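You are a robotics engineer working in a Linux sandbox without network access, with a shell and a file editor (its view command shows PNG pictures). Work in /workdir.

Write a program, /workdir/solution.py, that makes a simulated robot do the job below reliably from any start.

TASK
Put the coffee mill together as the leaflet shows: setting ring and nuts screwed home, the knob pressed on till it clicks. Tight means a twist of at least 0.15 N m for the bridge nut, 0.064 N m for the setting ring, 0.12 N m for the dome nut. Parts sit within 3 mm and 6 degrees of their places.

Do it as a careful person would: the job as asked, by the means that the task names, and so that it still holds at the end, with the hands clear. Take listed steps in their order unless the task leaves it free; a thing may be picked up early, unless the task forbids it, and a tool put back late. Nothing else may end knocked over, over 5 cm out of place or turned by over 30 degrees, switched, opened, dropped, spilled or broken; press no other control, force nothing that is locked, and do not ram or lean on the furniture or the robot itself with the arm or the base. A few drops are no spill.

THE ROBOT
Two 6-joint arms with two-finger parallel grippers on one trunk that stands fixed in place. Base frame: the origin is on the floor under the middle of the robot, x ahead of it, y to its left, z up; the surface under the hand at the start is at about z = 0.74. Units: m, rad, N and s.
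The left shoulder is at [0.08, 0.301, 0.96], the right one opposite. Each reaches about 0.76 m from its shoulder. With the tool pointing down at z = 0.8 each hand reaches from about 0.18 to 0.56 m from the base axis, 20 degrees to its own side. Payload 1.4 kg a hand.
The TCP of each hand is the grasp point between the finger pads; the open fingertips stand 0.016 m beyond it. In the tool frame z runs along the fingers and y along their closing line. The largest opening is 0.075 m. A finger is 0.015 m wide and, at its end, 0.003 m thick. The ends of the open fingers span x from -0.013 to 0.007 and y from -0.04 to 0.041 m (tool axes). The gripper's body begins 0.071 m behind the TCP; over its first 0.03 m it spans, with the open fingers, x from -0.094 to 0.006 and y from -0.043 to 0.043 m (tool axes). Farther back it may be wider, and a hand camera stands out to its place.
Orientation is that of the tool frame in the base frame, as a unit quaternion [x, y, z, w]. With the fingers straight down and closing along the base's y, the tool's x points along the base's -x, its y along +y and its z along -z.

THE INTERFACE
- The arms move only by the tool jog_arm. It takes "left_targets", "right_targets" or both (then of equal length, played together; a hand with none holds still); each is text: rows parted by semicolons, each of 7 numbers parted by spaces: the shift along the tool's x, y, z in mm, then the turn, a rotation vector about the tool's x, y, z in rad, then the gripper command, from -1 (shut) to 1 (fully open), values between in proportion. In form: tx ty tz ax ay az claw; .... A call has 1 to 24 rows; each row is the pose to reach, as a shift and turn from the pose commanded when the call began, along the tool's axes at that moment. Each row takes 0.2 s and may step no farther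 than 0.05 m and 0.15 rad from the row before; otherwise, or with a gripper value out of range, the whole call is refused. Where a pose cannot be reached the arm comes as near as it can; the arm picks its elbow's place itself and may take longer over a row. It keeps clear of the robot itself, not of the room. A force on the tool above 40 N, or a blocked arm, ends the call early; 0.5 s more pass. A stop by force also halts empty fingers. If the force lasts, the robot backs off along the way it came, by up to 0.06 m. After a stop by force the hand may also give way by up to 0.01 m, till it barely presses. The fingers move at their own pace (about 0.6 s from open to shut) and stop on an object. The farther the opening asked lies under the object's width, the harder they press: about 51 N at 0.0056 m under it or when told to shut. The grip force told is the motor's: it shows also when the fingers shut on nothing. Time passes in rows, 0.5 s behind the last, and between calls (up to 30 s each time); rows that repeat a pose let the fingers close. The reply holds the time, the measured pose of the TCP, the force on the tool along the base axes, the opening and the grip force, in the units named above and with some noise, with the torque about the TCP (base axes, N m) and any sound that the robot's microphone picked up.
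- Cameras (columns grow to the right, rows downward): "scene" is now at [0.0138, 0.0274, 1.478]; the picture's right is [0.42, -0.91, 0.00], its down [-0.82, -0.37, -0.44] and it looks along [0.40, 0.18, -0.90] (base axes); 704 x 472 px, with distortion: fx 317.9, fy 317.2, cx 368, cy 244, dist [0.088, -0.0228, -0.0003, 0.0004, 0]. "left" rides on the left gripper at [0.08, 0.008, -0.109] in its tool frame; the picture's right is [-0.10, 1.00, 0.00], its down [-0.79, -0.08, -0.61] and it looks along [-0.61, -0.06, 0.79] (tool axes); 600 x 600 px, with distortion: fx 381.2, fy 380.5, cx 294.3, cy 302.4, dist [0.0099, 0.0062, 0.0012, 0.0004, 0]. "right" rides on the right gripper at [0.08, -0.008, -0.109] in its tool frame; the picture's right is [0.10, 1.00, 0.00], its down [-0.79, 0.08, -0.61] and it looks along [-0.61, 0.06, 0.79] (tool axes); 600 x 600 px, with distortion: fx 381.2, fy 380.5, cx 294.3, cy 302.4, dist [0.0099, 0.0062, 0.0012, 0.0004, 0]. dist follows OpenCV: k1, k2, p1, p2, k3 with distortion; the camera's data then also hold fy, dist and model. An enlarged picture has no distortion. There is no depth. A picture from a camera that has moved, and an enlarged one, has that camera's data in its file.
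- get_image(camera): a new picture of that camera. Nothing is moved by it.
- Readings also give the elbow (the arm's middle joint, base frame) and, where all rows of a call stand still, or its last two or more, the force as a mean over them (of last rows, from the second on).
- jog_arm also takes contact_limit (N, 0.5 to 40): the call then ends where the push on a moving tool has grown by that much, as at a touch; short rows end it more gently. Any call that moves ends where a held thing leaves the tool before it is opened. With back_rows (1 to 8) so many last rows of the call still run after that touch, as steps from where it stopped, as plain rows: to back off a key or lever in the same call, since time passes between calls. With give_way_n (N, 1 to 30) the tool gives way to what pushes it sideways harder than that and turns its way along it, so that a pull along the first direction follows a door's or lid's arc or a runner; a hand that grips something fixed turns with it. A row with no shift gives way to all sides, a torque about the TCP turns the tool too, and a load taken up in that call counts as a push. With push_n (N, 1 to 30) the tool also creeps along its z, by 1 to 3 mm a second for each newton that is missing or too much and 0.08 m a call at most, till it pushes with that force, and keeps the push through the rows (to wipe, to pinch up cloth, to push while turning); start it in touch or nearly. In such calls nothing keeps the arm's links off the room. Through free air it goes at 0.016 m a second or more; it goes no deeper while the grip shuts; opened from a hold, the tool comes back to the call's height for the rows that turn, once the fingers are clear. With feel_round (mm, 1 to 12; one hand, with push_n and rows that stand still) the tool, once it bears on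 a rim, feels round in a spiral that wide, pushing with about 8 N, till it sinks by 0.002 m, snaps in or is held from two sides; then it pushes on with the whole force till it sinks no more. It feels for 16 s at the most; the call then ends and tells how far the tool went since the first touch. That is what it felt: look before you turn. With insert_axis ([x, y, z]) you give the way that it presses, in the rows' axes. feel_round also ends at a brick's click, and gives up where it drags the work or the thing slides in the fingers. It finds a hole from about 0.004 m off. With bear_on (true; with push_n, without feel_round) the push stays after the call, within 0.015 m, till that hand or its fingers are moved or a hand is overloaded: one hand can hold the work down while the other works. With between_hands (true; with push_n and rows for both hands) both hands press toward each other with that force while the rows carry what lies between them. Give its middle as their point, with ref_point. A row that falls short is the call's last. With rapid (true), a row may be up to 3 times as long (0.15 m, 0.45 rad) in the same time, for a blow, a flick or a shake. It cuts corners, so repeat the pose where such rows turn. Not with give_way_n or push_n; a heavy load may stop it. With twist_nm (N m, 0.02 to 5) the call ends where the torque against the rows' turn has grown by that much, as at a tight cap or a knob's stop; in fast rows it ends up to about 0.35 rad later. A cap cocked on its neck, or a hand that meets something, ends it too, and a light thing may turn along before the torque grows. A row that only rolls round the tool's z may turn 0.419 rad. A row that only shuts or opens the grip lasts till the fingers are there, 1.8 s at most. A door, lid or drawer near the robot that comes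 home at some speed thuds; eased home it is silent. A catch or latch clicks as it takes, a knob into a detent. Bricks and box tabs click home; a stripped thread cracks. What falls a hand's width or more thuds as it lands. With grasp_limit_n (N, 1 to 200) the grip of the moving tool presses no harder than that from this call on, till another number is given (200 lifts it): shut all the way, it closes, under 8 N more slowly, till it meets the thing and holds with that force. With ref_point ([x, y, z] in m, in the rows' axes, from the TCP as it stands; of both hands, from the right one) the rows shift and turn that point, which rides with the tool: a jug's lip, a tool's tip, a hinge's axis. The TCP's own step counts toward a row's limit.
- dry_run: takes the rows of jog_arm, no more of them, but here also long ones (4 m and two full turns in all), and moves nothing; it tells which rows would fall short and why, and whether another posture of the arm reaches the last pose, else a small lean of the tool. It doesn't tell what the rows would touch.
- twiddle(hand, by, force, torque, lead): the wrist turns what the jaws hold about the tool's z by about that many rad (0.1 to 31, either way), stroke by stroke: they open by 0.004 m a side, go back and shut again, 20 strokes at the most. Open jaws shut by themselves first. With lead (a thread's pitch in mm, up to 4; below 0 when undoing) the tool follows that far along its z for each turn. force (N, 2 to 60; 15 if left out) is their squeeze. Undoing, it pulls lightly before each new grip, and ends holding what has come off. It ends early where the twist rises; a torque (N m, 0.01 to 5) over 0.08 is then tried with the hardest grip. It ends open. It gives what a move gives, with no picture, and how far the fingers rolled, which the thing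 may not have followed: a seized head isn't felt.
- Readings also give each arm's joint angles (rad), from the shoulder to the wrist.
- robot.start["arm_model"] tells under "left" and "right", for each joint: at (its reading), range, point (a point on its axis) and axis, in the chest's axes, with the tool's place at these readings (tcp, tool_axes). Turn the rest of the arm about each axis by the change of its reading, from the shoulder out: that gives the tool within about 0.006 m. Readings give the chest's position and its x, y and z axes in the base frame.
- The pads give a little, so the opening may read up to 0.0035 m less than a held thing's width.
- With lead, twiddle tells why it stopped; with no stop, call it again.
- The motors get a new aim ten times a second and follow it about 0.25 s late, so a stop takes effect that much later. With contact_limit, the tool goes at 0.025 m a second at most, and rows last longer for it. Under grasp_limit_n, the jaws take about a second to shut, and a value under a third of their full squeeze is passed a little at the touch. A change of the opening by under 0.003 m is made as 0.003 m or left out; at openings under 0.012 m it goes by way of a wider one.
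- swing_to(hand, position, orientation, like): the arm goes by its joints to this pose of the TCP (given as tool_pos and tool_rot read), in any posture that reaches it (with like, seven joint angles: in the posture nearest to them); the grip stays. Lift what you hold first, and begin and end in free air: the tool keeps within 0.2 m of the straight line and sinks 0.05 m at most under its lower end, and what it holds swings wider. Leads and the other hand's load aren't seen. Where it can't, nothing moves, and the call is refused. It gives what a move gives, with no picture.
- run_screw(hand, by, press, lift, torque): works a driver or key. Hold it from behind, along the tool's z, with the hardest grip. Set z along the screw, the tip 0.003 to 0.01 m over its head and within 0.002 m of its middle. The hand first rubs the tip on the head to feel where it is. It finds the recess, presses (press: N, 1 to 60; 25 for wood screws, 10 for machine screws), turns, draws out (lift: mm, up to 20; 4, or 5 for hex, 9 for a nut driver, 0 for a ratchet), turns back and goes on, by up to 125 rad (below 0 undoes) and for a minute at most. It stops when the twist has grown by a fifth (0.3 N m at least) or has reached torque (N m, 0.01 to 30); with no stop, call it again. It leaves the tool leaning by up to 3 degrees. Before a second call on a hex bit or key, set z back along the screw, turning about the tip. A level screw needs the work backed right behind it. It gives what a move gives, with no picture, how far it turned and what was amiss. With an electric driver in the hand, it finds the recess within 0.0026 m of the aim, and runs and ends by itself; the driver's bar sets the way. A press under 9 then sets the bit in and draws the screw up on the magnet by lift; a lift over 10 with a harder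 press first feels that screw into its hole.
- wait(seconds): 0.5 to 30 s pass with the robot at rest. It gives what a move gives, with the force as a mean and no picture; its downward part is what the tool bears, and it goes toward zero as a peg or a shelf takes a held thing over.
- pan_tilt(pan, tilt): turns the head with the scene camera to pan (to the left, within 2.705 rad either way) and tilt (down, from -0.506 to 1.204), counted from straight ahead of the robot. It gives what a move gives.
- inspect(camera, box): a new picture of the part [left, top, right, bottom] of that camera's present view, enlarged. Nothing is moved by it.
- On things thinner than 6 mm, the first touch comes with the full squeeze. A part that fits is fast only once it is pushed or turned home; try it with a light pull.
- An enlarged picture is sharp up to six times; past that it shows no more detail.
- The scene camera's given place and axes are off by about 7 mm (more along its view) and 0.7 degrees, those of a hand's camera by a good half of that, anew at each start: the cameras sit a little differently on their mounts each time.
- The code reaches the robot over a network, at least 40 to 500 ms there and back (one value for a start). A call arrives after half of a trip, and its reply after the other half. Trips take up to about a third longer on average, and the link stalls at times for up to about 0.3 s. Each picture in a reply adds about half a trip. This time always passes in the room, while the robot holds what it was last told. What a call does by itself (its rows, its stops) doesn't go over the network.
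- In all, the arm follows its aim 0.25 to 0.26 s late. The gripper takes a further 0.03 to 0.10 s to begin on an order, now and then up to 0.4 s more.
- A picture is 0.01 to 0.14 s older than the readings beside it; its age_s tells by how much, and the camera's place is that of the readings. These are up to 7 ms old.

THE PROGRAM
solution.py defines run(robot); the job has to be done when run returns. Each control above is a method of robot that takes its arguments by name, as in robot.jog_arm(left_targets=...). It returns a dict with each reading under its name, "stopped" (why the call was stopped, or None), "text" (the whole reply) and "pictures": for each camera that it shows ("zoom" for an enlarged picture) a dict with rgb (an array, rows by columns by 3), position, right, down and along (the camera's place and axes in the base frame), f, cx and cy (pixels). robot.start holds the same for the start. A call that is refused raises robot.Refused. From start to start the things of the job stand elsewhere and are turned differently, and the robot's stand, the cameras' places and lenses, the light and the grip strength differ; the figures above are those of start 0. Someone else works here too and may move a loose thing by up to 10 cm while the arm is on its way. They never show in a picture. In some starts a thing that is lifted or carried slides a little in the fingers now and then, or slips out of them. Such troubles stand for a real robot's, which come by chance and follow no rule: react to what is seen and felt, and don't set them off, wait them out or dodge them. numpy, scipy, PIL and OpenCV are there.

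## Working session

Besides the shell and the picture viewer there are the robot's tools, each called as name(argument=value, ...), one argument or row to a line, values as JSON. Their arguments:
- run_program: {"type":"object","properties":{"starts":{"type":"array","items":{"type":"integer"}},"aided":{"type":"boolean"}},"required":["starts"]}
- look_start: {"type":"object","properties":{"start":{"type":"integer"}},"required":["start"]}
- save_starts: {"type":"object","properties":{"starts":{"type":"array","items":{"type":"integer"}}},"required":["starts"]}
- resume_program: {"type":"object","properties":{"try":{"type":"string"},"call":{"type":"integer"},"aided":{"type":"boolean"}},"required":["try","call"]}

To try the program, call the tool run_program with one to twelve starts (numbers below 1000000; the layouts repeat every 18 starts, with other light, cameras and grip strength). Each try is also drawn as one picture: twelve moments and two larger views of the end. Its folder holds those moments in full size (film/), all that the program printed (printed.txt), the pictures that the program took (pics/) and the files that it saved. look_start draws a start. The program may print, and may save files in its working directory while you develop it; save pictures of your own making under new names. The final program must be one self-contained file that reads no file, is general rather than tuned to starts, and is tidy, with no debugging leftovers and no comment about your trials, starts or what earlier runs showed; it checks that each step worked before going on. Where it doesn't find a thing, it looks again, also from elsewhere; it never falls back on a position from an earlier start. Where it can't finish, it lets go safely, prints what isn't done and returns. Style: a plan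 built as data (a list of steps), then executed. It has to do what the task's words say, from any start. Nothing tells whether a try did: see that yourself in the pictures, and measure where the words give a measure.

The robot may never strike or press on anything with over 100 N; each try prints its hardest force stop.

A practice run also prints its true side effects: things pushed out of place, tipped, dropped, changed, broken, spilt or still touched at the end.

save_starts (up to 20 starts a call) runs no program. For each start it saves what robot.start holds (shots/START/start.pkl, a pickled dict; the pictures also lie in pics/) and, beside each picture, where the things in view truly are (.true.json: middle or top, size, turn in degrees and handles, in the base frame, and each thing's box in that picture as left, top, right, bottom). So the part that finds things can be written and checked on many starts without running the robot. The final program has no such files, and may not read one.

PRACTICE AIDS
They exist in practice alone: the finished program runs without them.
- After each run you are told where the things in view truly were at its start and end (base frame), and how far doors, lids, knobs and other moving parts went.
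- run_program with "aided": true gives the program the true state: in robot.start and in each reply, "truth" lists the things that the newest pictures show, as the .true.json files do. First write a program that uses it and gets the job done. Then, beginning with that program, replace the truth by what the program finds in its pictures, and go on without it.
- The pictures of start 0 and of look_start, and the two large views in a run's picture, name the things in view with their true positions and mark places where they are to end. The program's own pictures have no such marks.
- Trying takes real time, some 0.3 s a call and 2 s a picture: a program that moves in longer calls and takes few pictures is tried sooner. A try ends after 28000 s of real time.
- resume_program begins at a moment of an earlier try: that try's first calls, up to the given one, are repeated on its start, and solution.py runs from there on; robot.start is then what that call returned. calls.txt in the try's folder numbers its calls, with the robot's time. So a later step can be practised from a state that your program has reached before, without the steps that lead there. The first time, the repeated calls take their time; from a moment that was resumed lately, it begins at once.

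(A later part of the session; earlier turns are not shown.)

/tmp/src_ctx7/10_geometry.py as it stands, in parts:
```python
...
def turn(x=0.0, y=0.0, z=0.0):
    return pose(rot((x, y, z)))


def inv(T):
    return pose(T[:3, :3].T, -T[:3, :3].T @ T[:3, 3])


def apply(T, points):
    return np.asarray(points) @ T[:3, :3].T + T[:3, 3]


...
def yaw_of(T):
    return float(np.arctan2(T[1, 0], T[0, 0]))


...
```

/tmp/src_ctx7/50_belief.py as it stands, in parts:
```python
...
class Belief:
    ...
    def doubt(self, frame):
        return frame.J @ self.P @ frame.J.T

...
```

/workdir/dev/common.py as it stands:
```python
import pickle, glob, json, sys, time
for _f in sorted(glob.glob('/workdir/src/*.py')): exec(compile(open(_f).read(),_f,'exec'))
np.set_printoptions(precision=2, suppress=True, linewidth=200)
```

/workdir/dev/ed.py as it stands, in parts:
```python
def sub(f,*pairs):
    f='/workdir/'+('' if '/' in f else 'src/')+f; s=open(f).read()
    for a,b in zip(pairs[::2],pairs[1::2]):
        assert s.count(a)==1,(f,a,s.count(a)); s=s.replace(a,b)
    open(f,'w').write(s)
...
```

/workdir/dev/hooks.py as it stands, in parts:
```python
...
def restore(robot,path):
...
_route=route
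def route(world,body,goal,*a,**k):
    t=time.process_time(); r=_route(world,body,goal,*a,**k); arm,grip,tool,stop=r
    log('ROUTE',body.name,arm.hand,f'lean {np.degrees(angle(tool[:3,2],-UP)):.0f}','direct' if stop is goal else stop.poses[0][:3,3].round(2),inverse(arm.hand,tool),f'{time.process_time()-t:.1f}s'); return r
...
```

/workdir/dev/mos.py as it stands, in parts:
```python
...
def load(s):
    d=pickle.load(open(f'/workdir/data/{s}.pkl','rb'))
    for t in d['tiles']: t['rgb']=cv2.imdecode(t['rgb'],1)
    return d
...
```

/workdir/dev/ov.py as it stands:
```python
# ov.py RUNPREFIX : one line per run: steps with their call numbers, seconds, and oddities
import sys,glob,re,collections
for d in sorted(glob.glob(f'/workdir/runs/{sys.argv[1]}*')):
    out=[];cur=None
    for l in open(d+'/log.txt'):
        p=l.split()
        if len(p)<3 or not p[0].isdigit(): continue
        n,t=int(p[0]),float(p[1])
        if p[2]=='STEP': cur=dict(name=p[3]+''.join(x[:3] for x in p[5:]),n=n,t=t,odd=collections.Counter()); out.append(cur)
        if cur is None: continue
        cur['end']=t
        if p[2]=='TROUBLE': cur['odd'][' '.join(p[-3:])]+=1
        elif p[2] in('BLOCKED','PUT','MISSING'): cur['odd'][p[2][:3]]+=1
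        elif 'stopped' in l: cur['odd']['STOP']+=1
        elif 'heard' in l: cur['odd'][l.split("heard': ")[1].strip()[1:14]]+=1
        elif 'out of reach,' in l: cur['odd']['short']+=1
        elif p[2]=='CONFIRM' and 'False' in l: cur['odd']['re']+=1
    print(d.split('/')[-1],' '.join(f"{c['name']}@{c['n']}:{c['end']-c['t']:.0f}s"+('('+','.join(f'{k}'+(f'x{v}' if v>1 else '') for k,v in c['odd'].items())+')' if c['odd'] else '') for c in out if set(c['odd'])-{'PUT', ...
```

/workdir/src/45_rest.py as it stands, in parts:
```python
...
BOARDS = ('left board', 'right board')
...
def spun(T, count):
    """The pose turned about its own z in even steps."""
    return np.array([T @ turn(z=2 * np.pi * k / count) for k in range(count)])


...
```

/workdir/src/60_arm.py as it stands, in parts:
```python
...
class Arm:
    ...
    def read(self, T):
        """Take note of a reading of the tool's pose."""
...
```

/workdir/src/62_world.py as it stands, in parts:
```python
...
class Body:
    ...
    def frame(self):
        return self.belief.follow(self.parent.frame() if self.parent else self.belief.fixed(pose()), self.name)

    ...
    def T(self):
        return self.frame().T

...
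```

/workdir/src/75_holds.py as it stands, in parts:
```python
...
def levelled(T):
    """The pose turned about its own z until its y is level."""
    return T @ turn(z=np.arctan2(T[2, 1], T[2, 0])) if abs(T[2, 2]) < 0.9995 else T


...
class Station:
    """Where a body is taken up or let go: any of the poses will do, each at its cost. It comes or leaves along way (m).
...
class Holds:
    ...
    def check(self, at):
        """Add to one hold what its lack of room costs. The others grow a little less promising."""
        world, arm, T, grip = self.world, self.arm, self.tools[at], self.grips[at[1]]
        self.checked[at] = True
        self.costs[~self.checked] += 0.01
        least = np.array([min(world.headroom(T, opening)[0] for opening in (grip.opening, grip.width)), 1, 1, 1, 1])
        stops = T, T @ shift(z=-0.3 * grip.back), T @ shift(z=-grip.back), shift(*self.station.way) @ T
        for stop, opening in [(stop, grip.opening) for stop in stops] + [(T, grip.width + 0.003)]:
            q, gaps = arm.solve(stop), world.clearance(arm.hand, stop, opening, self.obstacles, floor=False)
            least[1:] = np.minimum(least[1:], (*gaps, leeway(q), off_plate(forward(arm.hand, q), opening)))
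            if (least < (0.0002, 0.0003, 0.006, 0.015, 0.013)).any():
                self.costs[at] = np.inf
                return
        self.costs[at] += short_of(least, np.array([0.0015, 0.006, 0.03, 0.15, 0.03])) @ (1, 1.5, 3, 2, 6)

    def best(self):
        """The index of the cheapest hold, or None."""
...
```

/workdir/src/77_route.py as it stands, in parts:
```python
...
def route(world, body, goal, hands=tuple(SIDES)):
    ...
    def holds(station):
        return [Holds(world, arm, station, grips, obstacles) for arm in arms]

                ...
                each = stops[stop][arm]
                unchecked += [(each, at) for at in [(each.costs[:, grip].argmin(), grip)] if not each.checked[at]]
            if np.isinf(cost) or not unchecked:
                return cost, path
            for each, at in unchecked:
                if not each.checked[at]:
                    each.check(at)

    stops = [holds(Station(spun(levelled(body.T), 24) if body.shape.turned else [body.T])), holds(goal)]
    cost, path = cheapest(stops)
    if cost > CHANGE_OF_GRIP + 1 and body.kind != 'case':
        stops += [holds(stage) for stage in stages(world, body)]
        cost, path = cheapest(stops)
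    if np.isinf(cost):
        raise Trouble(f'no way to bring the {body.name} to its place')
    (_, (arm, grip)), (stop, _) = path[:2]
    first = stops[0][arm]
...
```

```bash
cd /workdir && cat dev/why.py; python3 dev/why.py 2 'dome nut' 2>&1 | head -30; python3 dev/why.py 0 'dome nut' 2>&1 | head -30
```

```text
# why.py LAYOUT name : why grips fail
import os,sys
CK=os.path.abspath(f'cks/L{sys.argv[1]}.pkl' if sys.argv[1].isdigit() else sys.argv[1]); os.chdir('/tmp')
exec(open('/workdir/dev/common.py').read()); exec(compile(open('/workdir/dev/hooks.py').read(),'hooks','exec'))
class R: start=pickle.load(open('/workdir/shots/0/start.pkl','rb'))
w,rig,eyes,k0=restore(R,CK); body=w[sys.argv[2]]; g=grips_for(body); os.environ.get('FLAT') and body.level_at(.74); print(body.name,apply(body.T,body.shape.centre).round(3)*1e3,body.T[:3,2])
st=Station(spun(levelled(body.T),24) if body.shape.turned else [body.T]); rows=[]
for arm in w.arms.values():
    ob=w.obstacles(arm,body,arms=False); h=Holds(w,arm,st,g,ob)
    for at in zip(*np.nonzero(np.isfinite(h.costs))):
        T,gr=h.tools[at],g[at[1]]; stops=T,T@shift(z=-.3*gr.back),T@shift(z=-gr.back),shift(*st.way)@T
        v=np.array([(*w.clearance(arm.hand,s,gr.opening,ob,floor=False),leeway(arm.solve(s)),off_plate(forward(arm.hand,arm.solve(s)),gr.opening)) for s in stops]); l=np.r_[w.headroom(T,gr.opening)[0],v.min(0)]
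        rows.append((((l-(.0002,.0003,.006,.015,.013))/(1,1,3,20,3)).min(),arm.hand,round(np.degrees(angle(T[:3,2],-UP))),(l*1e3).round(1),v.argmin(0),arm.solve(T)))
for r in sorted(rows,key=lambda r:-r[0])[:int(os.environ.get('N',3))]: print(*r[1:])
dome nut [428.  43. 746.] [ 0.01 -0.03  1.  ]
left 48 [  1.9  22.3   7.5 614.2 231.8] [2 0 2 0] [-0.38  0.82  1.68  0.48  0.86  1.36]
left 18 [  0.2  25.6  16.  865.2 227.5] [0 0 3 3] [-0.59  0.79  1.57  0.58  0.28  0.94]
left 38 [ -0.5  14.8  11.5 432.5 241.4] [0 3 0 3] [-0.29  0.93  1.65  0.53  0.69 -1.63]
dome nut [190. -53. 749.] [-0.15 -0.01  0.99]
left 15 [  0.1  12.8   7.1 153.8  15.1] [1 0 3 3] [-1.    0.51  2.18  0.21  0.19 -1.9 ]
left 15 [  0.1  18.3   8.2 317.   22.9] [0 0 2 3] [-1.15  1.01  1.21  1.11 -0.   -0.5 ]
right 15 [  0.1  18.3   8.2 344.3  16.8] [0 0 0 3] [ 0.77  0.38  2.46  0.21 -0.25  1.48]
```

```bash
cd /workdir && cat > /tmp/d.py <<'E'
import os,sys
CKs=[os.path.abspath(f'cks/L{k}.pkl') for k in (0,2)]; os.chdir('/tmp')
exec(open('/workdir/dev/common.py').read()); exec(compile(open('/workdir/dev/hooks.py').read(),'hooks','exec'))
class R: start=pickle.load(open('/workdir/shots/0/start.pkl','rb'))
for CK in CKs:
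    w,rig,eyes,k0=restore(R,CK); b=w['dome nut']
    print(b.T[:3,3], b.shape.low,b.shape.high, np.sqrt(np.diag(w.belief.doubt(b.frame()))))
    for n in BOARDS: print(n, apply(inv(w[n].T),b.T[:3,3]), w[n].shape.high)
E
python3 /tmp/d.py; cat src/42_hand.py src/45_rest.py; grep -n "dome" src/40_shapes.py
```

```text
[ 0.19 -0.05  0.74] [-0.01 -0.01  0.  ] [0.01 0.01 0.02] [0.   0.   0.   0.05 0.03 0.19]
left board [ 0.58 -0.12  0.  ] [0.14 0.15 0.02]
right board [-0.02 -0.16  0.  ] [0.14 0.15 0.02]
[0.43 0.04 0.74] [-0.01 -0.01  0.  ] [0.01 0.01 0.02] [0.   0.   0.   0.02 0.02 0.19]
left board [ 0.4  -0.02 -0.  ] [0.14 0.15 0.02]
right board [-0.15  0.01 -0.  ] [0.14 0.15 0.02]
# ---------------------------------------------------------------- the hand and what it takes up (tool axes)

TIP, WIDEST, MOTOR = 0.016, 0.075, 0.062
# The way from the hand's camera to the fingertips.
SIGHT = np.array([-0.555, 0.0, 0.832])
# Sections of a finger in mm: z, far edge, near edge, inner bevel, thickness at the near and far edge, bevel's start.
FINGER = np.array([(-71, -94, 7.2, 5, 25, 25, -17), (-60, -94, 7.2, 5, 25, 25, -17), (-52, -73, 7.8, 4.7, 21.4, 23.2, -17),
                   (-41, -50, 7.2, 2.6, 18.5, 19.5, -14), (-28, -36.8, 7.2, 2.2, 13, 13.7, -8.3),
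                   (-11, -25.6, 6.8, 1.2, 6.3, 6.3, 0.3), (0, -19, 6.5, 0.5, 4.8, 4.5, 5.9),
                   (14.8, -6.3, 6.4, 0.7, 2.2, 2.2, 6), (16, -3.5, 4.8, 0.1, 1.3, 1.8, 3.5)], float)
# Boxes (low and high corner): palm, wrist motors, the camera's strut, the camera.
HOUSINGS = np.array([[(-95, -45, -101), (7, 45, -71)], [(-76, -32, -200), (-12, 32, -101)],
                     [(-20, -15, -130), (80, 15, -104)], [(70, -24, -135), (103, 24, -101)]]) * MM
PLATE = Shape([('black', block(-100, 150, -450, 450, 803, 866))])
PALM = Shape([('black', block(-95, 8, -58, 58, -101, -68))])
SHELL = Shape([('black', block(*(box / MM).T.ravel())) for box in HOUSINGS])
LINKS = [(radius, Shape([('black', lathe([(0, -40), (radius / MM, -40), (radius / MM, length / MM + 40),
                                          (0, length / MM + 40)], 8))]))
         for radius, length in ((0.05, UPPER_ARM), (0.045, norm(FOREARM)), (0.042, WRIST), (0.04, MOTOR))]


def link_ends(hand, q):
    """The ends of the upper arm, the forearm, the wrist and the motor that stands out from it."""
    _, points, axes = skeleton(hand, q)
    return zip(points[1:5], [*points[2:5], points[4] - MOTOR * axes[4]])


def fingers_shape(opening):
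    sections = [np.array([(far, 0), (start, 0), (near, bevel), (near, thick), (far, thick_far)]) + (0, opening / 2 / MM)
                for _, far, near, bevel, thick, thick_far, start in FINGER]
    return Shape([('black', capped(*(level((s * (1, side))[::side], z) for s, z in zip(sections, FINGER[:, 0]))))
                  for side in (-1, 1)])


def box_distance(points, low, high):
    return np.linalg.norm(np.maximum(np.maximum(low - points, points - high), 0), axis=-1)


def finger_distance(points, opening):
    """About how far points (tool axes) are from the fingers."""
    x, y, z = points.T
    far, thick = (np.interp(z, FINGER[:, 0] * MM, FINGER[:, k] * MM) for k in (1, 5))
    across = np.abs(y) - opening / 2
    outside = [np.maximum(z - TIP, -0.071 - z), np.maximum((far - x) * 0.72, x - 0.007),
               np.maximum(-across, (across - thick) * 0.95)]
    return np.linalg.norm(np.maximum(outside, 0), axis=0) + np.minimum(np.max(outside, 0), 0)


def hand_corners(opening):
    """Points on the fingers' edges, and the corners of the housings."""
    z = np.array([16, 14.8, 8, 0, -11, -28, -44, -60])
    far, near, thick = (np.interp(z, FINGER[:, 0], FINGER[:, k]) for k in (1, 2, 5))
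    fingers = [np.c_[x, side * (opening / 2 / MM + y), z] * MM for x in (far, near) for y in (0 * z, thick) for side in (-1, 1)]
    boxes = [(x, y, z) for box in HOUSINGS for x in box[:, 0] for y in box[:, 1] for z in box[:, 2]]
    return np.vstack(fingers), np.array(boxes)


def off_plate(T, opening):
    """How far the gripper is from the robot's own plate. The robot stops where its readings say 10 mm."""
    fingers, boxes = hand_corners(opening)
    return box_distance(apply(T, np.vstack([fingers, boxes[:16]])), PLATE.low, PLATE.high).min()
# ---------------------------------------------------------------- how things lie

# The table's height, a board's thickness, and the height of the rests on a board.
TABLE, BOARD, REST = 0.74, 0.01, 0.009
# Turned things that can lie on their side, and by how much their axis is then off the vertical (degrees).
LYING = {'spindle': 96.8, 'bush': 90, 'bridge nut': 90, 'setting ring': 90, 'dome nut': 88, 'knob': 74, 'ring burr': 90}
UPENDED = ('ring burr', 'funnel', 'bush')
BOARDS = ('left board', 'right board')
FACING = (*BOARDS, 'leaflet')
ON_RESTS = ('bridge', 'crank', 'thrust washer', 'lock washer')


def spun(T, count):
    """The pose turned about its own z in even steps."""
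    return np.array([T @ turn(z=2 * np.pi * k / count) for k in range(count)])


def postures(kind, downhill):
    """The ways in which a thing may rest: its turn, whether it leans off a step, and how unusual that is."""
    shape = SHAPES[kind]
    if not shape.turned:
        return [(T, False, 0.0) for T in spun(pose(), 44) if kind not in FACING or T[0, 1] > 0.6]
    standing = [(pose(), False, 0.0)] + [(turn(x=np.pi), False, 0.04)] * (kind in UPENDED)
    most = np.arcsin(min(BOARD / shape.high[0] * 1.2, 0.7))
    leaning = [(turn(*np.cross(UP, unit(downhill)) * tilt) @ T, True, odd + 0.03) for T, _, odd in standing
               for tilt in np.linspace(most, 0, 3, endpoint=False) if norm(downhill) and kind != 'spindle']
    sideways = [(T @ turn(y=np.radians(LYING[kind])), False, 0.03)
                for T in spun(pose(), 44 if kind == 'spindle' else 16) if kind in LYING]
    return standing + leaning + sideways
67:    'dome nut': turned('steel', lathe([(0, 0), (8.6, 0), (8.6, 12.2), (4.0, 15.8), (0, 15.8)])),
```

```bash
cd /workdir && cat > /tmp/e.py <<'E'
exec(open('/workdir/dev/ed.py').read())
sub('75_holds.py',"(least < (0.0002, 0.0003, 0.006, 0.015, 0.013))","(least < (-0.0015, 0.0003, 0.006, 0.015, 0.013))",
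"""@ (1, 1.5, 3, 2, 6)
""","""@ (1, 1.5, 3, 2, 6)
        self.costs[at] += 8 * (least[0] < 0.0002)
""")
sub('77_route.py',"""def route(world""",'''def as_it_lies(world, body):
    """The station at which a body is. A round one may be taken at any turn, such as along the edge of a board."""
    if not body.shape.turned:
        return Station([body.T])
    edgewise = [spun(body.T @ turn(z=yaw_of(inv(body.T) @ world[name].T)), 4) for name in BOARDS]
    return Station(np.concatenate([spun(levelled(body.T), 24), *edgewise]))


def route(world''',
"holds(Station(spun(levelled(body.T), 24) if body.shape.turned else [body.T]))","holds(as_it_lies(world, body))")
sub('dev/why.py',"Station(spun(levelled(body.T),24) if body.shape.turned else [body.T])","as_it_lies(w,body)")
E
python3 /tmp/e.py; python3 dev/why.py 2 'dome nut' 2>&1 | head -30; python3 dev/why.py 0 'dome nut' 2>&1 | head -30; python3 dev/build.py dev/hooks.py dev/main.py; grep -n "def yaw_of" -A4 src/10_geometry.py; free -m
```

```text
dome nut [428.  43. 746.] [ 0.01 -0.03  1.  ]
left 18 [  5.3  26.1  16.6 850.8 227.4] [0 0 3 0] [-0.59  0.8   1.56  0.6   0.29  0.97]
left 48 [  1.9  22.3   7.5 614.2 231.8] [2 0 2 0] [-0.38  0.82  1.68  0.48  0.86  1.36]
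left 18 [  0.2  25.6  16.  865.2 227.5] [0 0 3 3] [-0.59  0.79  1.57  0.58  0.28  0.94]
dome nut [190. -53. 749.] [-0.15 -0.01  0.99]
left 21 [  1.8  18.8  20.1 467.2  46.3] [0 0 2 3] [-0.98  0.93  1.42  0.96  0.27 -0.93]
right 21 [  1.8  18.8  20.1 706.9  38.6] [0 0 2 3] [ 0.78  0.67  1.98  0.71 -0.3   0.82]
left 21 [  1.8  18.8  20.3 456.5  46.1] [0 0 2 3] [-0.99  0.94  1.41  0.98  0.27 -0.92]
80:def yaw_of(T):
81-    return float(np.arctan2(T[1, 0], T[0, 0]))
82-
83-
84-def wrap(a, period=2 * np.pi):
               total        used        free      shared  buff/cache   available
Mem:            3984         343        3428          13         450        3640
Swap:              0           0           0
```

```bash
cd /workdir && (nohup sh -c 'while true; do echo $(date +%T) $(free -m | awk "/Mem/{print \$3}"); sleep 5; done' > /tmp/mem.txt 2>&1 &)
```

```text
(no output)
```

run_program(
  starts=[135,136,137,138,139,140,141,142,143,144],
  aided=true,
)

```text
start 135: the program ran to its end; ended at 1148 s after 831 calls; force stops 0; side effects: none; picture: runs/035_start135/film.png
truly, at the start (base frame, m): mill case middle [0.426, 0.083, 0.804], turned 133.0 degrees; grounds drawer middle [0.547, 0.515, 0.769], turned -122.0 degrees; ring burr middle [0.582, 0.335, 0.759], turned 108.0 degrees; burr spindle middle [0.523, 0.324, 0.802], turned -10.0 degrees; mill funnel middle [0.369, 0.499, 0.766], turned 71.0 degrees; bearing bridge middle [0.389, 0.288, 0.763], turned -90.0 degrees; spindle bush middle [0.637, -0.31, 0.748], turned -67.0 degrees; thrust washer middle [0.547, -0.186, 0.76], turned -90.0 degrees; lock washer middle [0.459, -0.108, 0.76], turned -90.0 degrees; mill crank middle [0.459, -0.226, 0.772], turned -90.0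 degrees; bridge nut middle [0.289, 0.241, 0.745], turned 62.0 degrees; bridge nut middle [0.534, 0.223, 0.755], turned -23.0 degrees; setting ring middle [0.65, -0.201, 0.744], turned -93.0 degrees; dome nut middle [0.336, -0.172, 0.758], turned -123.0 degrees; crank knob middle [0.411, -0.25, 0.763], turned 62.0 degrees; crank parts board middle [0.455, -0.2, 0.752], turned -90.0 degrees
truly, at the end (base frame, m): mill case middle [0.346, 0.126, 0.804], turned 90.0 degrees; grounds drawer middle [0.369, 0.125, 0.772], turned 90.0 degrees; ring burr middle [0.346, 0.125, 0.811], turned 169.0 degrees; burr spindle middle [0.346, 0.126, 0.845], turned 26.0 degrees; mill funnel middle [0.345, 0.126, 0.83], turned 11.0 degrees; bearing bridge middle [0.346, 0.126, 0.852], turned 90.0 degrees; spindle bush middle [0.346, 0.126, 0.857], turned 84.0 degrees; thrust washer middle [0.331, -0.088, 0.751], turned 160.0 degrees; lock washer middle [0.459, -0.108, 0.76], turned -90.0 degrees; mill crank middle [0.459, -0.226, 0.772], turned -90.0 degrees; bridge nut middle [0.346, 0.075, 0.862], turned 15.0 degrees; bridge nut middle [0.346, 0.177, 0.862], turned 29.0 degrees; setting ring middle [0.65, -0.201, 0.744], turned -93.0 degrees; dome nut middle [0.336, -0.172, 0.758], turned -123.0 degrees; crank knob middle [0.417, -0.253, 0.762], turned 0.0 degrees
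818 FAILED 11 thrust washer the case is nowhere to be seen
831 cpu 142 t 1148.2

start 136: the program ran to its end; ended at 1927 s after 1384 calls; force stops 0; side effects: none; picture: runs/035_start136/film.png
truly, at the start (base frame, m): mill case middle [0.498, 0.117, 0.804], turned 74.0 degrees; grounds drawer middle [0.509, 0.509, 0.772], turned -50.0 degrees; burr spindle middle [0.337, 0.556, 0.792], turned 151.0 degrees; mill funnel middle [0.315, 0.48, 0.768], turned 175.0 degrees; bearing bridge middle [0.389, 0.338, 0.763], turned -90.0 degrees; spindle bush middle [0.591, -0.093, 0.757], turned -149.0 degrees; thrust washer middle [0.562, -0.147, 0.76], turned -91.0 degrees; lock washer middle [0.475, -0.068, 0.76], turned -91.0 degrees; mill crank middle [0.473, -0.186, 0.772], turned -91.0 degrees; bridge nut middle [0.488, 0.377, 0.755], turned -36.0 degrees; bridge nut middle [0.329, 0.399, 0.755], turned -51.0 degrees; setting ring middle [0.409, -0.145, 0.754], turned -126.0 degrees; dome nut middle [0.422, 0.007, 0.748], turned 141.0 degrees; crank knob middle [0.357, -0.226, 0.762], turned 175.0 degrees; burr parts board middle [0.455, 0.4, 0.749], turned -90.0 degrees; crank parts board middle [0.47, -0.16, 0.752], turned -91.0 degrees
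truly, at the end (base frame, m): mill case middle [0.362, 0.149, 0.804], turned 120.0 degrees; grounds drawer middle [0.382, 0.16, 0.772], turned 120.0 degrees; ring burr middle [0.362, 0.149, 0.811], turned 72.0 degrees; burr spindle middle [0.362, 0.149, 0.845], turned -152.0 degrees; mill funnel middle [0.361, 0.149, 0.83], turned 108.0 degrees; bearing bridge middle [0.363, 0.149, 0.852], turned 120.0 degrees; spindle bush middle [0.362, 0.149, 0.857], turned -88.0 degrees; thrust washer middle [0.362, 0.149, 0.866], turned 82.0 degrees; lock washer middle [0.362, 0.149, 0.877], turned -63.0 degrees; mill crank middle [0.341, 0.183, 0.892], turned 121.0 degrees; bridge nut middle [0.336, 0.193, 0.862], turned -153.0 degrees; bridge nut middle [0.388, 0.105, 0.862], turned 163.0 degrees; setting ring middle [0.362, 0.149, 0.871], turned 49.0 degrees; dome nut middle [0.362, 0.149, 0.897], turned 105.0 degrees; crank knob middle [0.319, 0.219, 0.906], turned 78.0 degrees
1382 ALL DONE; troubles 2
1384 cpu 197 t 1926.6

start 137: the program ran to its end; ended at 2175 s after 1385 calls; force stops 0; side effects: none; picture: runs/035_start137/film.png
truly, at the start (base frame, m): mill case middle [0.368, 0.23, 0.804], turned 133.0 degrees; grounds drawer middle [0.418, 0.655, 0.77], turned 64.0 degrees; ring burr middle [0.546, 0.5, 0.759], turned -161.0 degrees; burr spindle middle [0.264, 0.486, 0.802], turned -117.0 degrees; mill funnel middle [0.272, 0.578, 0.768], turned 37.0 degrees; bearing bridge middle [0.341, 0.433, 0.763], turned -86.0 degrees; spindle bush middle [0.57, 0.037, 0.757], turned -51.0 degrees; thrust washer middle [0.523, -0.033, 0.76], turned -93.0 degrees; lock washer middle [0.439, 0.049, 0.76], turned -93.0 degrees; mill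 crank middle [0.434, -0.068, 0.772], turned -93.0 degrees; bridge nut middle [0.548, 0.386, 0.755], turned 143.0 degrees; bridge nut middle [0.265, 0.366, 0.755], turned 91.0 degrees; setting ring middle [0.563, -0.129, 0.754], turned 35.0 degrees; dome nut middle [0.301, -0.116, 0.758], turned 30.0 degrees; crank knob middle [0.341, -0.078, 0.767], turned -93.0 degrees; burr parts board middle [0.403, 0.499, 0.749], turned -86.0 degrees
truly, at the end (base frame, m): mill case middle [0.336, 0.19, 0.804], turned 106.0 degrees; grounds drawer middle [0.358, 0.197, 0.772], turned 106.0 degrees; ring burr middle [0.336, 0.191, 0.811], turned -127.0 degrees; burr spindle middle [0.336, 0.19, 0.845], turned -78.0 degrees; mill funnel middle [0.336, 0.191, 0.83], turned -98.0 degrees; bearing bridge middle [0.336, 0.191, 0.852], turned -75.0 degrees; spindle bush middle [0.336, 0.191, 0.857], turned -15.0 degrees; thrust washer middle [0.336, 0.19, 0.866], turned 104.0 degrees; lock washer middle [0.336, 0.19, 0.877], turned -72.0 degrees; mill crank middle [0.325, 0.228, 0.892], turned 105.0 degrees; bridge nut middle [0.35, 0.141, 0.862], turned -123.0 degrees; bridge nut middle [0.322, 0.239, 0.862], turned -15.0 degrees; setting ring middle [0.336, 0.19, 0.871], turned 46.0 degrees; dome nut middle [0.336, 0.19, 0.897], turned 63.0 degrees; crank knob middle [0.314, 0.269, 0.906], turned -123.0 degrees; burr parts board middle [0.404, 0.498, 0.749], turned -86.0 degrees
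1383 ALL DONE; troubles 2
1385 cpu 208 t 2174.5

start 138: the program ran to its end; ended at 2403 s after 1577 calls; force stops 0; side effects: mill crank is still touched; picture: runs/035_start138/film.png
truly, at the start (base frame, m): mill case middle [0.419, 0.003, 0.804], turned 86.0 degrees; grounds drawer middle [0.55, 0.458, 0.77], turned 110.0 degrees; ring burr middle [0.628, 0.291, 0.749], turned -107.0 degrees; burr spindle middle [0.379, 0.362, 0.802], turned 0.0 degrees; mill funnel middle [0.585, 0.151, 0.765], turned -103.0 degrees; bearing bridge middle [0.389, 0.238, 0.763], turned -90.0 degrees; spindle bush middle [0.605, -0.173, 0.757], turned 117.0 degrees; thrust washer middle [0.572, -0.263, 0.76], turned -98.0 degrees; lock washer middle [0.495, -0.174, 0.76], turned -98.0 degrees; mill crank middle [0.479, -0.29, 0.772], turned -98.0 degrees; bridge nut middle [0.457, 0.238, 0.755], turned 159.0 degrees; bridge nut middle [0.401, 0.461, 0.745], turned 178.0 degrees; setting ring middle [0.621, -0.305, 0.754], turned -82.0 degrees; dome nut middle [0.283, -0.179, 0.748], turned -128.0 degrees; crank knob middle [0.394, -0.236, 0.763], turned 166.0 degrees; crank parts board middle [0.479, -0.264, 0.752], turned -98.0 degrees
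truly, at the end (base frame, m): mill case middle [0.347, 0.075, 0.804], turned 0.0 degrees; grounds drawer middle [0.347, 0.052, 0.772], turned 1.0 degrees; ring burr middle [0.347, 0.075, 0.811], turned 93.0 degrees; burr spindle middle [0.347, 0.075, 0.845], turned 112.0 degrees; mill funnel middle [0.347, 0.075, 0.83], turned -93.0 degrees; bearing bridge middle [0.347, 0.075, 0.852], turned 179.0 degrees; spindle bush middle [0.347, 0.075, 0.857], turned 9.0 degrees; thrust washer middle [0.347, 0.075, 0.866], turned 95.0 degrees; lock washer middle [0.347, 0.074, 0.877], turned 133.0 degrees; mill crank middle [0.364, 0.039, 0.892], turned -65.0 degrees; bridge nut middle [0.398, 0.075, 0.862], turned 164.0 degrees; bridge nut middle [0.296, 0.076, 0.862], turned -178.0 degrees; setting ring middle [0.347, 0.074, 0.872], turned -65.0 degrees; dome nut middle [0.347, 0.074, 0.897], turned -48.0 degrees; crank knob middle [0.392, -0.243, 0.762], turned -132.0 degrees; burr parts board middle [0.455, 0.3, 0.749], turned -90.0 degrees
ments)
  File "solution.py", line 2798, in f
    if Dev.t>CFG.get('tmax',2400): raise RuntimeError('time cap')
                                   ^^^^^^^^^^^^^^^^^^^^^^^^^^^^^^
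RuntimeError: time cap

1579 cpu 240 t 2402.9

start 139: the program ran to its end; ended at 2401 s after 1761 calls; force stops 0; side effects: mill spindle is still touched; picture: runs/035_start139/film.png
truly, at the start (base frame, m): mill case middle [0.473, 0.107, 0.804], turned -105.0 degrees; grounds drawer middle [0.618, 0.539, 0.771], turned -13.0 degrees; ring burr middle [0.641, 0.35, 0.759], turned 17.0 degrees; burr spindle middle [0.314, 0.22, 0.746], turned 116.0 degrees; mill funnel middle [0.418, 0.511, 0.768], turned -30.0 degrees; bearing bridge middle [0.463, 0.335, 0.763], turned -93.0 degrees; spindle bush middle [0.644, -0.04, 0.757], turned 179.0 degrees; thrust washer middle [0.597, -0.136, 0.76], turned -90.0 degrees; lock washer middle [0.509, -0.058, 0.76], turned -90.0 degrees; mill crank middle [0.509, -0.176, 0.772], turned -90.0 degrees; bridge nut middle [0.404, 0.417, 0.755], turned -4.0 degrees; bridge nut middle [0.575, 0.245, 0.75], turned 14.0 degrees; setting ring middle [0.646, -0.23, 0.754], turned 169.0 degrees; crank knob middle [0.402, -0.157, 0.762], turned -116.0 degrees; crank parts board middle [0.505, -0.15, 0.752], turned -90.0 degrees; burr parts board middle [0.532, 0.394, 0.749], turned -93.0 degrees
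truly, at the end (base frame, m): mill case middle [0.426, 0.12, 0.804], turned -90.0 degrees; grounds drawer middle [0.402, 0.12, 0.772], turned -91.0 degrees; burr spindle middle [0.414, -0.069, 0.762], turned 92.0 degrees; mill funnel middle [0.412, 0.525, 0.768], turned -25.0 degrees; bearing bridge middle [0.463, 0.335, 0.763], turned -93.0 degrees; spindle bush middle [0.644, -0.04, 0.757], turned 179.0 degrees; thrust washer middle [0.597, -0.136, 0.76], turned -90.0 degrees; lock washer middle [0.509, -0.058, 0.76], turned -90.0 degrees; mill crank middle [0.509, -0.176, 0.772], turned -90.0 degrees; bridge nut middle [0.404, 0.417, 0.755], turned -4.0 degrees; setting ring middle [0.646, -0.23, 0.754], turned 169.0 degrees; dome nut middle [0.588, -0.306, 0.749], turned 0.0 degrees; crank knob middle [0.402, -0.157, 0.762], turned -116.0 degrees; crank parts board middle [0.505, -0.15, 0.752], turned -90.0 degrees
ments)
  File "solution.py", line 2798, in f
    if Dev.t>CFG.get('tmax',2400): raise RuntimeError('time cap')
                                   ^^^^^^^^^^^^^^^^^^^^^^^^^^^^^^
RuntimeError: time cap

1762 cpu 289 t 2401.3

start 140: the program ran to its end; ended at 2283 s after 1436 calls; force stops 0; side effects: none; picture: runs/035_start140/film.png
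truly, at the start (base frame, m): mill case middle [0.307, 0.142, 0.804], turned -108.0 degrees; grounds drawer middle [0.404, 0.56, 0.77], turned 150.0 degrees; ring burr middle [0.45, 0.431, 0.759], turned -123.0 degrees; burr spindle middle [0.344, 0.369, 0.802], turned -119.0 degrees; mill funnel middle [0.271, 0.476, 0.768], turned -90.0 degrees; bearing bridge middle [0.289, 0.338, 0.763], turned -90.0 degrees; spindle bush middle [0.475, -0.077, 0.757], turned -105.0 degrees; thrust washer middle [0.454, -0.152, 0.76], turned -105.0 degrees; lock washer middle [0.39, -0.053, 0.76], turned -105.0 degrees; mill crank middle [0.359, -0.167, 0.772], turned -105.0 degrees; bridge nut middle [0.228, 0.398, 0.755], turned -27.0 degrees; setting ring middle [0.413, -0.2, 0.754], turned 131.0 degrees; dome nut middle [0.264, -0.094, 0.758], turned 11.0 degrees; crank knob middle [0.319, -0.106, 0.762], turned 146.0 degrees; crank parts board middle [0.362, -0.141, 0.752], turned -105.0 degrees; burr parts board middle [0.355, 0.4, 0.749], turned -90.0 degrees
truly, at the end (base frame, m): mill case middle [0.347, 0.138, 0.804], turned 120.0 degrees; grounds drawer middle [0.366, 0.15, 0.772], turned 120.0 degrees; ring burr middle [0.346, 0.138, 0.811], turned -180.0 degrees; burr spindle middle [0.347, 0.138, 0.845], turned 28.0 degrees; mill funnel middle [0.346, 0.139, 0.83], turned -121.0 degrees; bearing bridge middle [0.347, 0.138, 0.852], turned 120.0 degrees; spindle bush middle [0.347, 0.138, 0.857], turned -109.0 degrees; thrust washer middle [0.347, 0.138, 0.866], turned -96.0 degrees; lock washer middle [0.347, 0.138, 0.877], turned -76.0 degrees; mill crank middle [0.326, 0.172, 0.892], turned 121.0 degrees; bridge nut middle [0.321, 0.182, 0.862], turned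 101.0 degrees; bridge nut middle [0.372, 0.094, 0.862], turned -62.0 degrees; setting ring middle [0.347, 0.138, 0.871], turned -167.0 degrees; dome nut middle [0.347, 0.138, 0.897], turned -28.0 degrees; crank knob middle [0.304, 0.208, 0.906], turned 46.0 degrees; burr parts board middle [0.355, 0.4, 0.749], turned -90.0 degrees
1434 ALL DONE; troubles 6
1436 cpu 215 t 2282.9

start 141: the program ran to its end; ended at 1868 s after 1241 calls; force stops 0; side effects: none; picture: runs/035_start141/film.png
truly, at the start (base frame, m): mill case middle [0.393, 0.212, 0.804], turned 165.0 degrees; grounds drawer middle [0.48, 0.538, 0.772], turned -102.0 degrees; burr spindle middle [0.287, 0.464, 0.802], turned 145.0 degrees; mill funnel middle [0.309, 0.665, 0.763], turned -133.0 degrees; bearing bridge middle [0.339, 0.438, 0.763], turned -90.0 degrees; spindle bush middle [0.575, 0.041, 0.748], turned 35.0 degrees; thrust washer middle [0.504, -0.039, 0.76], turned -88.0 degrees; lock washer middle [0.413, 0.036, 0.76], turned -88.0 degrees; mill crank middle [0.417, -0.081, 0.772], turned -88.0 degrees; bridge nut middle [0.234, 0.456, 0.745], turned 15.0 degrees; bridge nut middle [0.303, 0.548, 0.755], turned -95.0 degrees; setting ring middle [0.569, -0.009, 0.751], turned -166.0 degrees; dome nut middle [0.36, 0.081, 0.758], turned -83.0 degrees; crank knob middle [0.318, -0.049, 0.763], turned 83.0 degrees; burr parts board middle [0.405, 0.5, 0.749], turned -90.0 degrees; crank parts board middle [0.412, -0.056, 0.752], turned -88.0 degrees
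truly, at the end (base frame, m): mill case middle [0.345, 0.182, 0.804], turned 104.0 degrees; grounds drawer middle [0.367, 0.188, 0.772], turned 104.0 degrees; ring burr middle [0.345, 0.182, 0.811], turned -100.0 degrees; burr spindle middle [0.345, 0.182, 0.845], turned 100.0 degrees; mill funnel middle [0.344, 0.182, 0.83], turned 150.0 degrees; bearing bridge middle [0.346, 0.182, 0.852], turned 104.0 degrees; spindle bush middle [0.346, 0.182, 0.857], turned 112.0 degrees; lock washer middle [0.345, 0.182, 0.877], turned 36.0 degrees; mill crank middle [0.336, 0.221, 0.892], turned 104.0 degrees; bridge nut middle [0.358, 0.133, 0.862], turned 19.0 degrees; bridge nut middle [0.332, 0.232, 0.862], turned -150.0 degrees; setting ring middle [0.345, 0.182, 0.871], turned 134.0 degrees; dome nut middle [0.345, 0.182, 0.897], turned 48.0 degrees; crank knob middle [0.326, 0.262, 0.906], turned -74.0 degrees; burr parts board middle [0.405, 0.5, 0.749], turned -90.0 degrees
1239 ALL DONE; troubles 2
1241 cpu 246 t 1868.0

start 142: the program ran to its end; ended at 2323 s after 1347 calls; force stops 0; side effects: none; picture: runs/035_start142/film.png
truly, at the start (base frame, m): mill case middle [0.345, 0.068, 0.804], turned -127.0 degrees; grounds drawer middle [0.412, 0.408, 0.772], turned -90.0 degrees; ring burr middle [0.498, 0.28, 0.758], turned -64.0 degrees; burr spindle middle [0.227, 0.335, 0.802], turned 110.0 degrees; mill funnel middle [0.262, 0.455, 0.768], turned -50.0 degrees; bearing bridge middle [0.278, 0.278, 0.763], turned -90.0 degrees; spindle bush middle [0.491, -0.146, 0.757], turned 2.0 degrees; thrust washer middle [0.447, -0.186, 0.76], turned -90.0 degrees; lock washer middle [0.359, -0.108, 0.76], turned -90.0 degrees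; mill crank middle [0.359, -0.226, 0.772], turned -90.0 degrees; bridge nut middle [0.501, 0.51, 0.745], turned 65.0 degrees; bridge nut middle [0.362, 0.316, 0.755], turned 53.0 degrees; setting ring middle [0.481, -0.274, 0.754], turned 4.0 degrees; dome nut middle [0.482, -0.339, 0.758], turned 0.0 degrees; crank knob middle [0.536, -0.176, 0.752], turned 115.0 degrees; burr parts board middle [0.343, 0.34, 0.749], turned -90.0 degrees
truly, at the end (base frame, m): mill case middle [0.341, 0.086, 0.804], turned 120.0 degrees; grounds drawer middle [0.36, 0.098, 0.772], turned 120.0 degrees; ring burr middle [0.341, 0.087, 0.811], turned 29.0 degrees; burr spindle middle [0.341, 0.086, 0.845], turned 117.0 degrees; mill funnel middle [0.341, 0.087, 0.83], turned 27.0 degrees; bearing bridge middle [0.342, 0.086, 0.852], turned -60.0 degrees; spindle bush middle [0.341, 0.086, 0.857], turned -178.0 degrees; thrust washer middle [0.342, 0.086, 0.866], turned -80.0 degrees; lock washer middle [0.341, 0.086, 0.877], turned 148.0 degrees; mill crank middle [0.321, 0.12, 0.892], turned 120.0 degrees; bridge nut middle [0.316, 0.13, 0.862], turned 140.0 degrees; bridge nut middle [0.367, 0.042, 0.862], turned -88.0 degrees; setting ring middle [0.341, 0.086, 0.871], turned 133.0 degrees; dome nut middle [0.341, 0.086, 0.897], turned -60.0 degrees; crank knob middle [0.3, 0.157, 0.906], turned 42.0 degrees
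1344 ALL DONE; troubles 2
1347 cpu 212 t 2322.5

start 143: the program ran to its end; ended at 2036 s after 1420 calls; force stops 0; side effects: none; picture: runs/035_start143/film.png
truly, at the start (base frame, m): mill case middle [0.348, 0.205, 0.804], turned -102.0 degrees; grounds drawer middle [0.431, 0.599, 0.771], turned 10.0 degrees; ring burr middle [0.445, 0.402, 0.759], turned 31.0 degrees; burr spindle middle [0.232, 0.316, 0.802], turned 146.0 degrees; mill funnel middle [0.276, 0.605, 0.764], turned 150.0 degrees; bearing bridge middle [0.289, 0.388, 0.763], turned -90.0 degrees; spindle bush middle [0.439, -0.045, 0.757], turned 85.0 degrees; thrust washer middle [0.447, -0.086, 0.76], turned -90.0 degrees; lock washer middle [0.359, -0.008, 0.76], turned -90.0 degrees; mill crank middle [0.359, -0.126, 0.772], turned -90.0 degrees; bridge nut middle [0.23, 0.461, 0.755], turned -15.0 degrees; bridge nut middle [0.333, 0.499, 0.755], turned -64.0 degrees; setting ring middle [0.555, -0.156, 0.744], turned 67.0 degrees; dome nut middle [0.238, 0.056, 0.748], turned 156.0 degrees; crank knob middle [0.479, -0.169, 0.763], turned 66.0 degrees; burr parts board middle [0.355, 0.45, 0.749], turned -90.0 degrees
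truly, at the end (base frame, m): mill case middle [0.353, 0.148, 0.804], turned 120.0 degrees; grounds drawer middle [0.372, 0.16, 0.772], turned 120.0 degrees; ring burr middle [0.353, 0.148, 0.811], turned -101.0 degrees; burr spindle middle [0.353, 0.148, 0.845], turned -62.0 degrees; mill funnel middle [0.352, 0.147, 0.83], turned 100.0 degrees; bearing bridge middle [0.352, 0.148, 0.852], turned -60.0 degrees; spindle bush middle [0.353, 0.148, 0.857], turned 96.0 degrees; lock washer middle [0.353, 0.148, 0.877], turned -163.0 degrees; mill crank middle [0.333, 0.182, 0.892], turned 121.0 degrees; bridge nut middle [0.379, 0.104, 0.862], turned 101.0 degrees; bridge nut middle [0.327, 0.192, 0.862], turned 149.0 degrees; setting ring middle [0.353, 0.148, 0.871], turned 110.0 degrees; dome nut middle [0.353, 0.148, 0.897], turned 8.0 degrees; crank knob middle [0.311, 0.218, 0.906], turned -13.0 degrees; burr parts board middle [0.355, 0.45, 0.749], turned -90.0 degrees
1418 ALL DONE; troubles 7
1420 cpu 227 t 2036.1

start 144: the program ran to its end; ended at 2382 s after 1527 calls; force stops 0; side effects: none; picture: runs/035_start144/film.png
truly, at the start (base frame, m): mill case middle [0.363, 0.273, 0.804], turned 85.0 degrees; grounds drawer middle [0.424, 0.607, 0.772], turned 177.0 degrees; ring burr middle [0.523, 0.431, 0.756], turned 78.0 degrees; burr spindle middle [0.409, 0.471, 0.802], turned 88.0 degrees; bearing bridge middle [0.3, 0.466, 0.763], turned -96.0 degrees; spindle bush middle [0.545, 0.053, 0.748], turned 114.0 degrees; thrust washer middle [0.444, -0.07, 0.76], turned -95.0 degrees; lock washer middle [0.363, 0.015, 0.76], turned -95.0 degrees; mill crank middle [0.354, -0.103, 0.772], turned -95.0 degrees; bridge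 nut middle [0.237, 0.395, 0.755], turned 159.0 degrees; setting ring middle [0.499, -0.041, 0.754], turned -84.0 degrees; dome nut middle [0.192, -0.048, 0.748], turned -31.0 degrees; crank knob middle [0.311, -0.018, 0.762], turned 139.0 degrees; crank parts board middle [0.352, -0.077, 0.752], turned -95.0 degrees; burr parts board middle [0.372, 0.521, 0.749], turned -96.0 degrees; mill leaflet middle [0.691, 0.221, 0.873], turned -88.0 degrees
truly, at the end (base frame, m): mill case middle [0.355, 0.171, 0.804], turned 105.0 degrees; grounds drawer middle [0.378, 0.178, 0.772], turned 105.0 degrees; ring burr middle [0.356, 0.171, 0.811], turned -168.0 degrees; burr spindle middle [0.355, 0.171, 0.845], turned -168.0 degrees; mill funnel middle [0.356, 0.172, 0.83], turned -111.0 degrees; bearing bridge middle [0.356, 0.171, 0.852], turned 104.0 degrees; spindle bush middle [0.356, 0.171, 0.857], turned 142.0 degrees; thrust washer middle [0.356, 0.171, 0.866], turned 90.0 degrees; lock washer middle [0.355, 0.17, 0.877], turned -15.0 degrees; mill crank middle [0.345, 0.209, 0.892], turned 105.0 degrees; bridge nut middle [0.368, 0.122, 0.862], turned -81.0 degrees; bridge nut middle [0.342, 0.22, 0.862], turned -65.0 degrees; setting ring middle [0.355, 0.171, 0.871], turned 88.0 degrees; dome nut middle [0.355, 0.171, 0.897], turned -120.0 degrees; crank knob middle [0.334, 0.25, 0.906], turned 152.0 degrees; burr parts board middle [0.372, 0.521, 0.749], turned -96.0 degrees
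1525 ALL DONE; troubles 7
1527 cpu 266 t 2381.8
```

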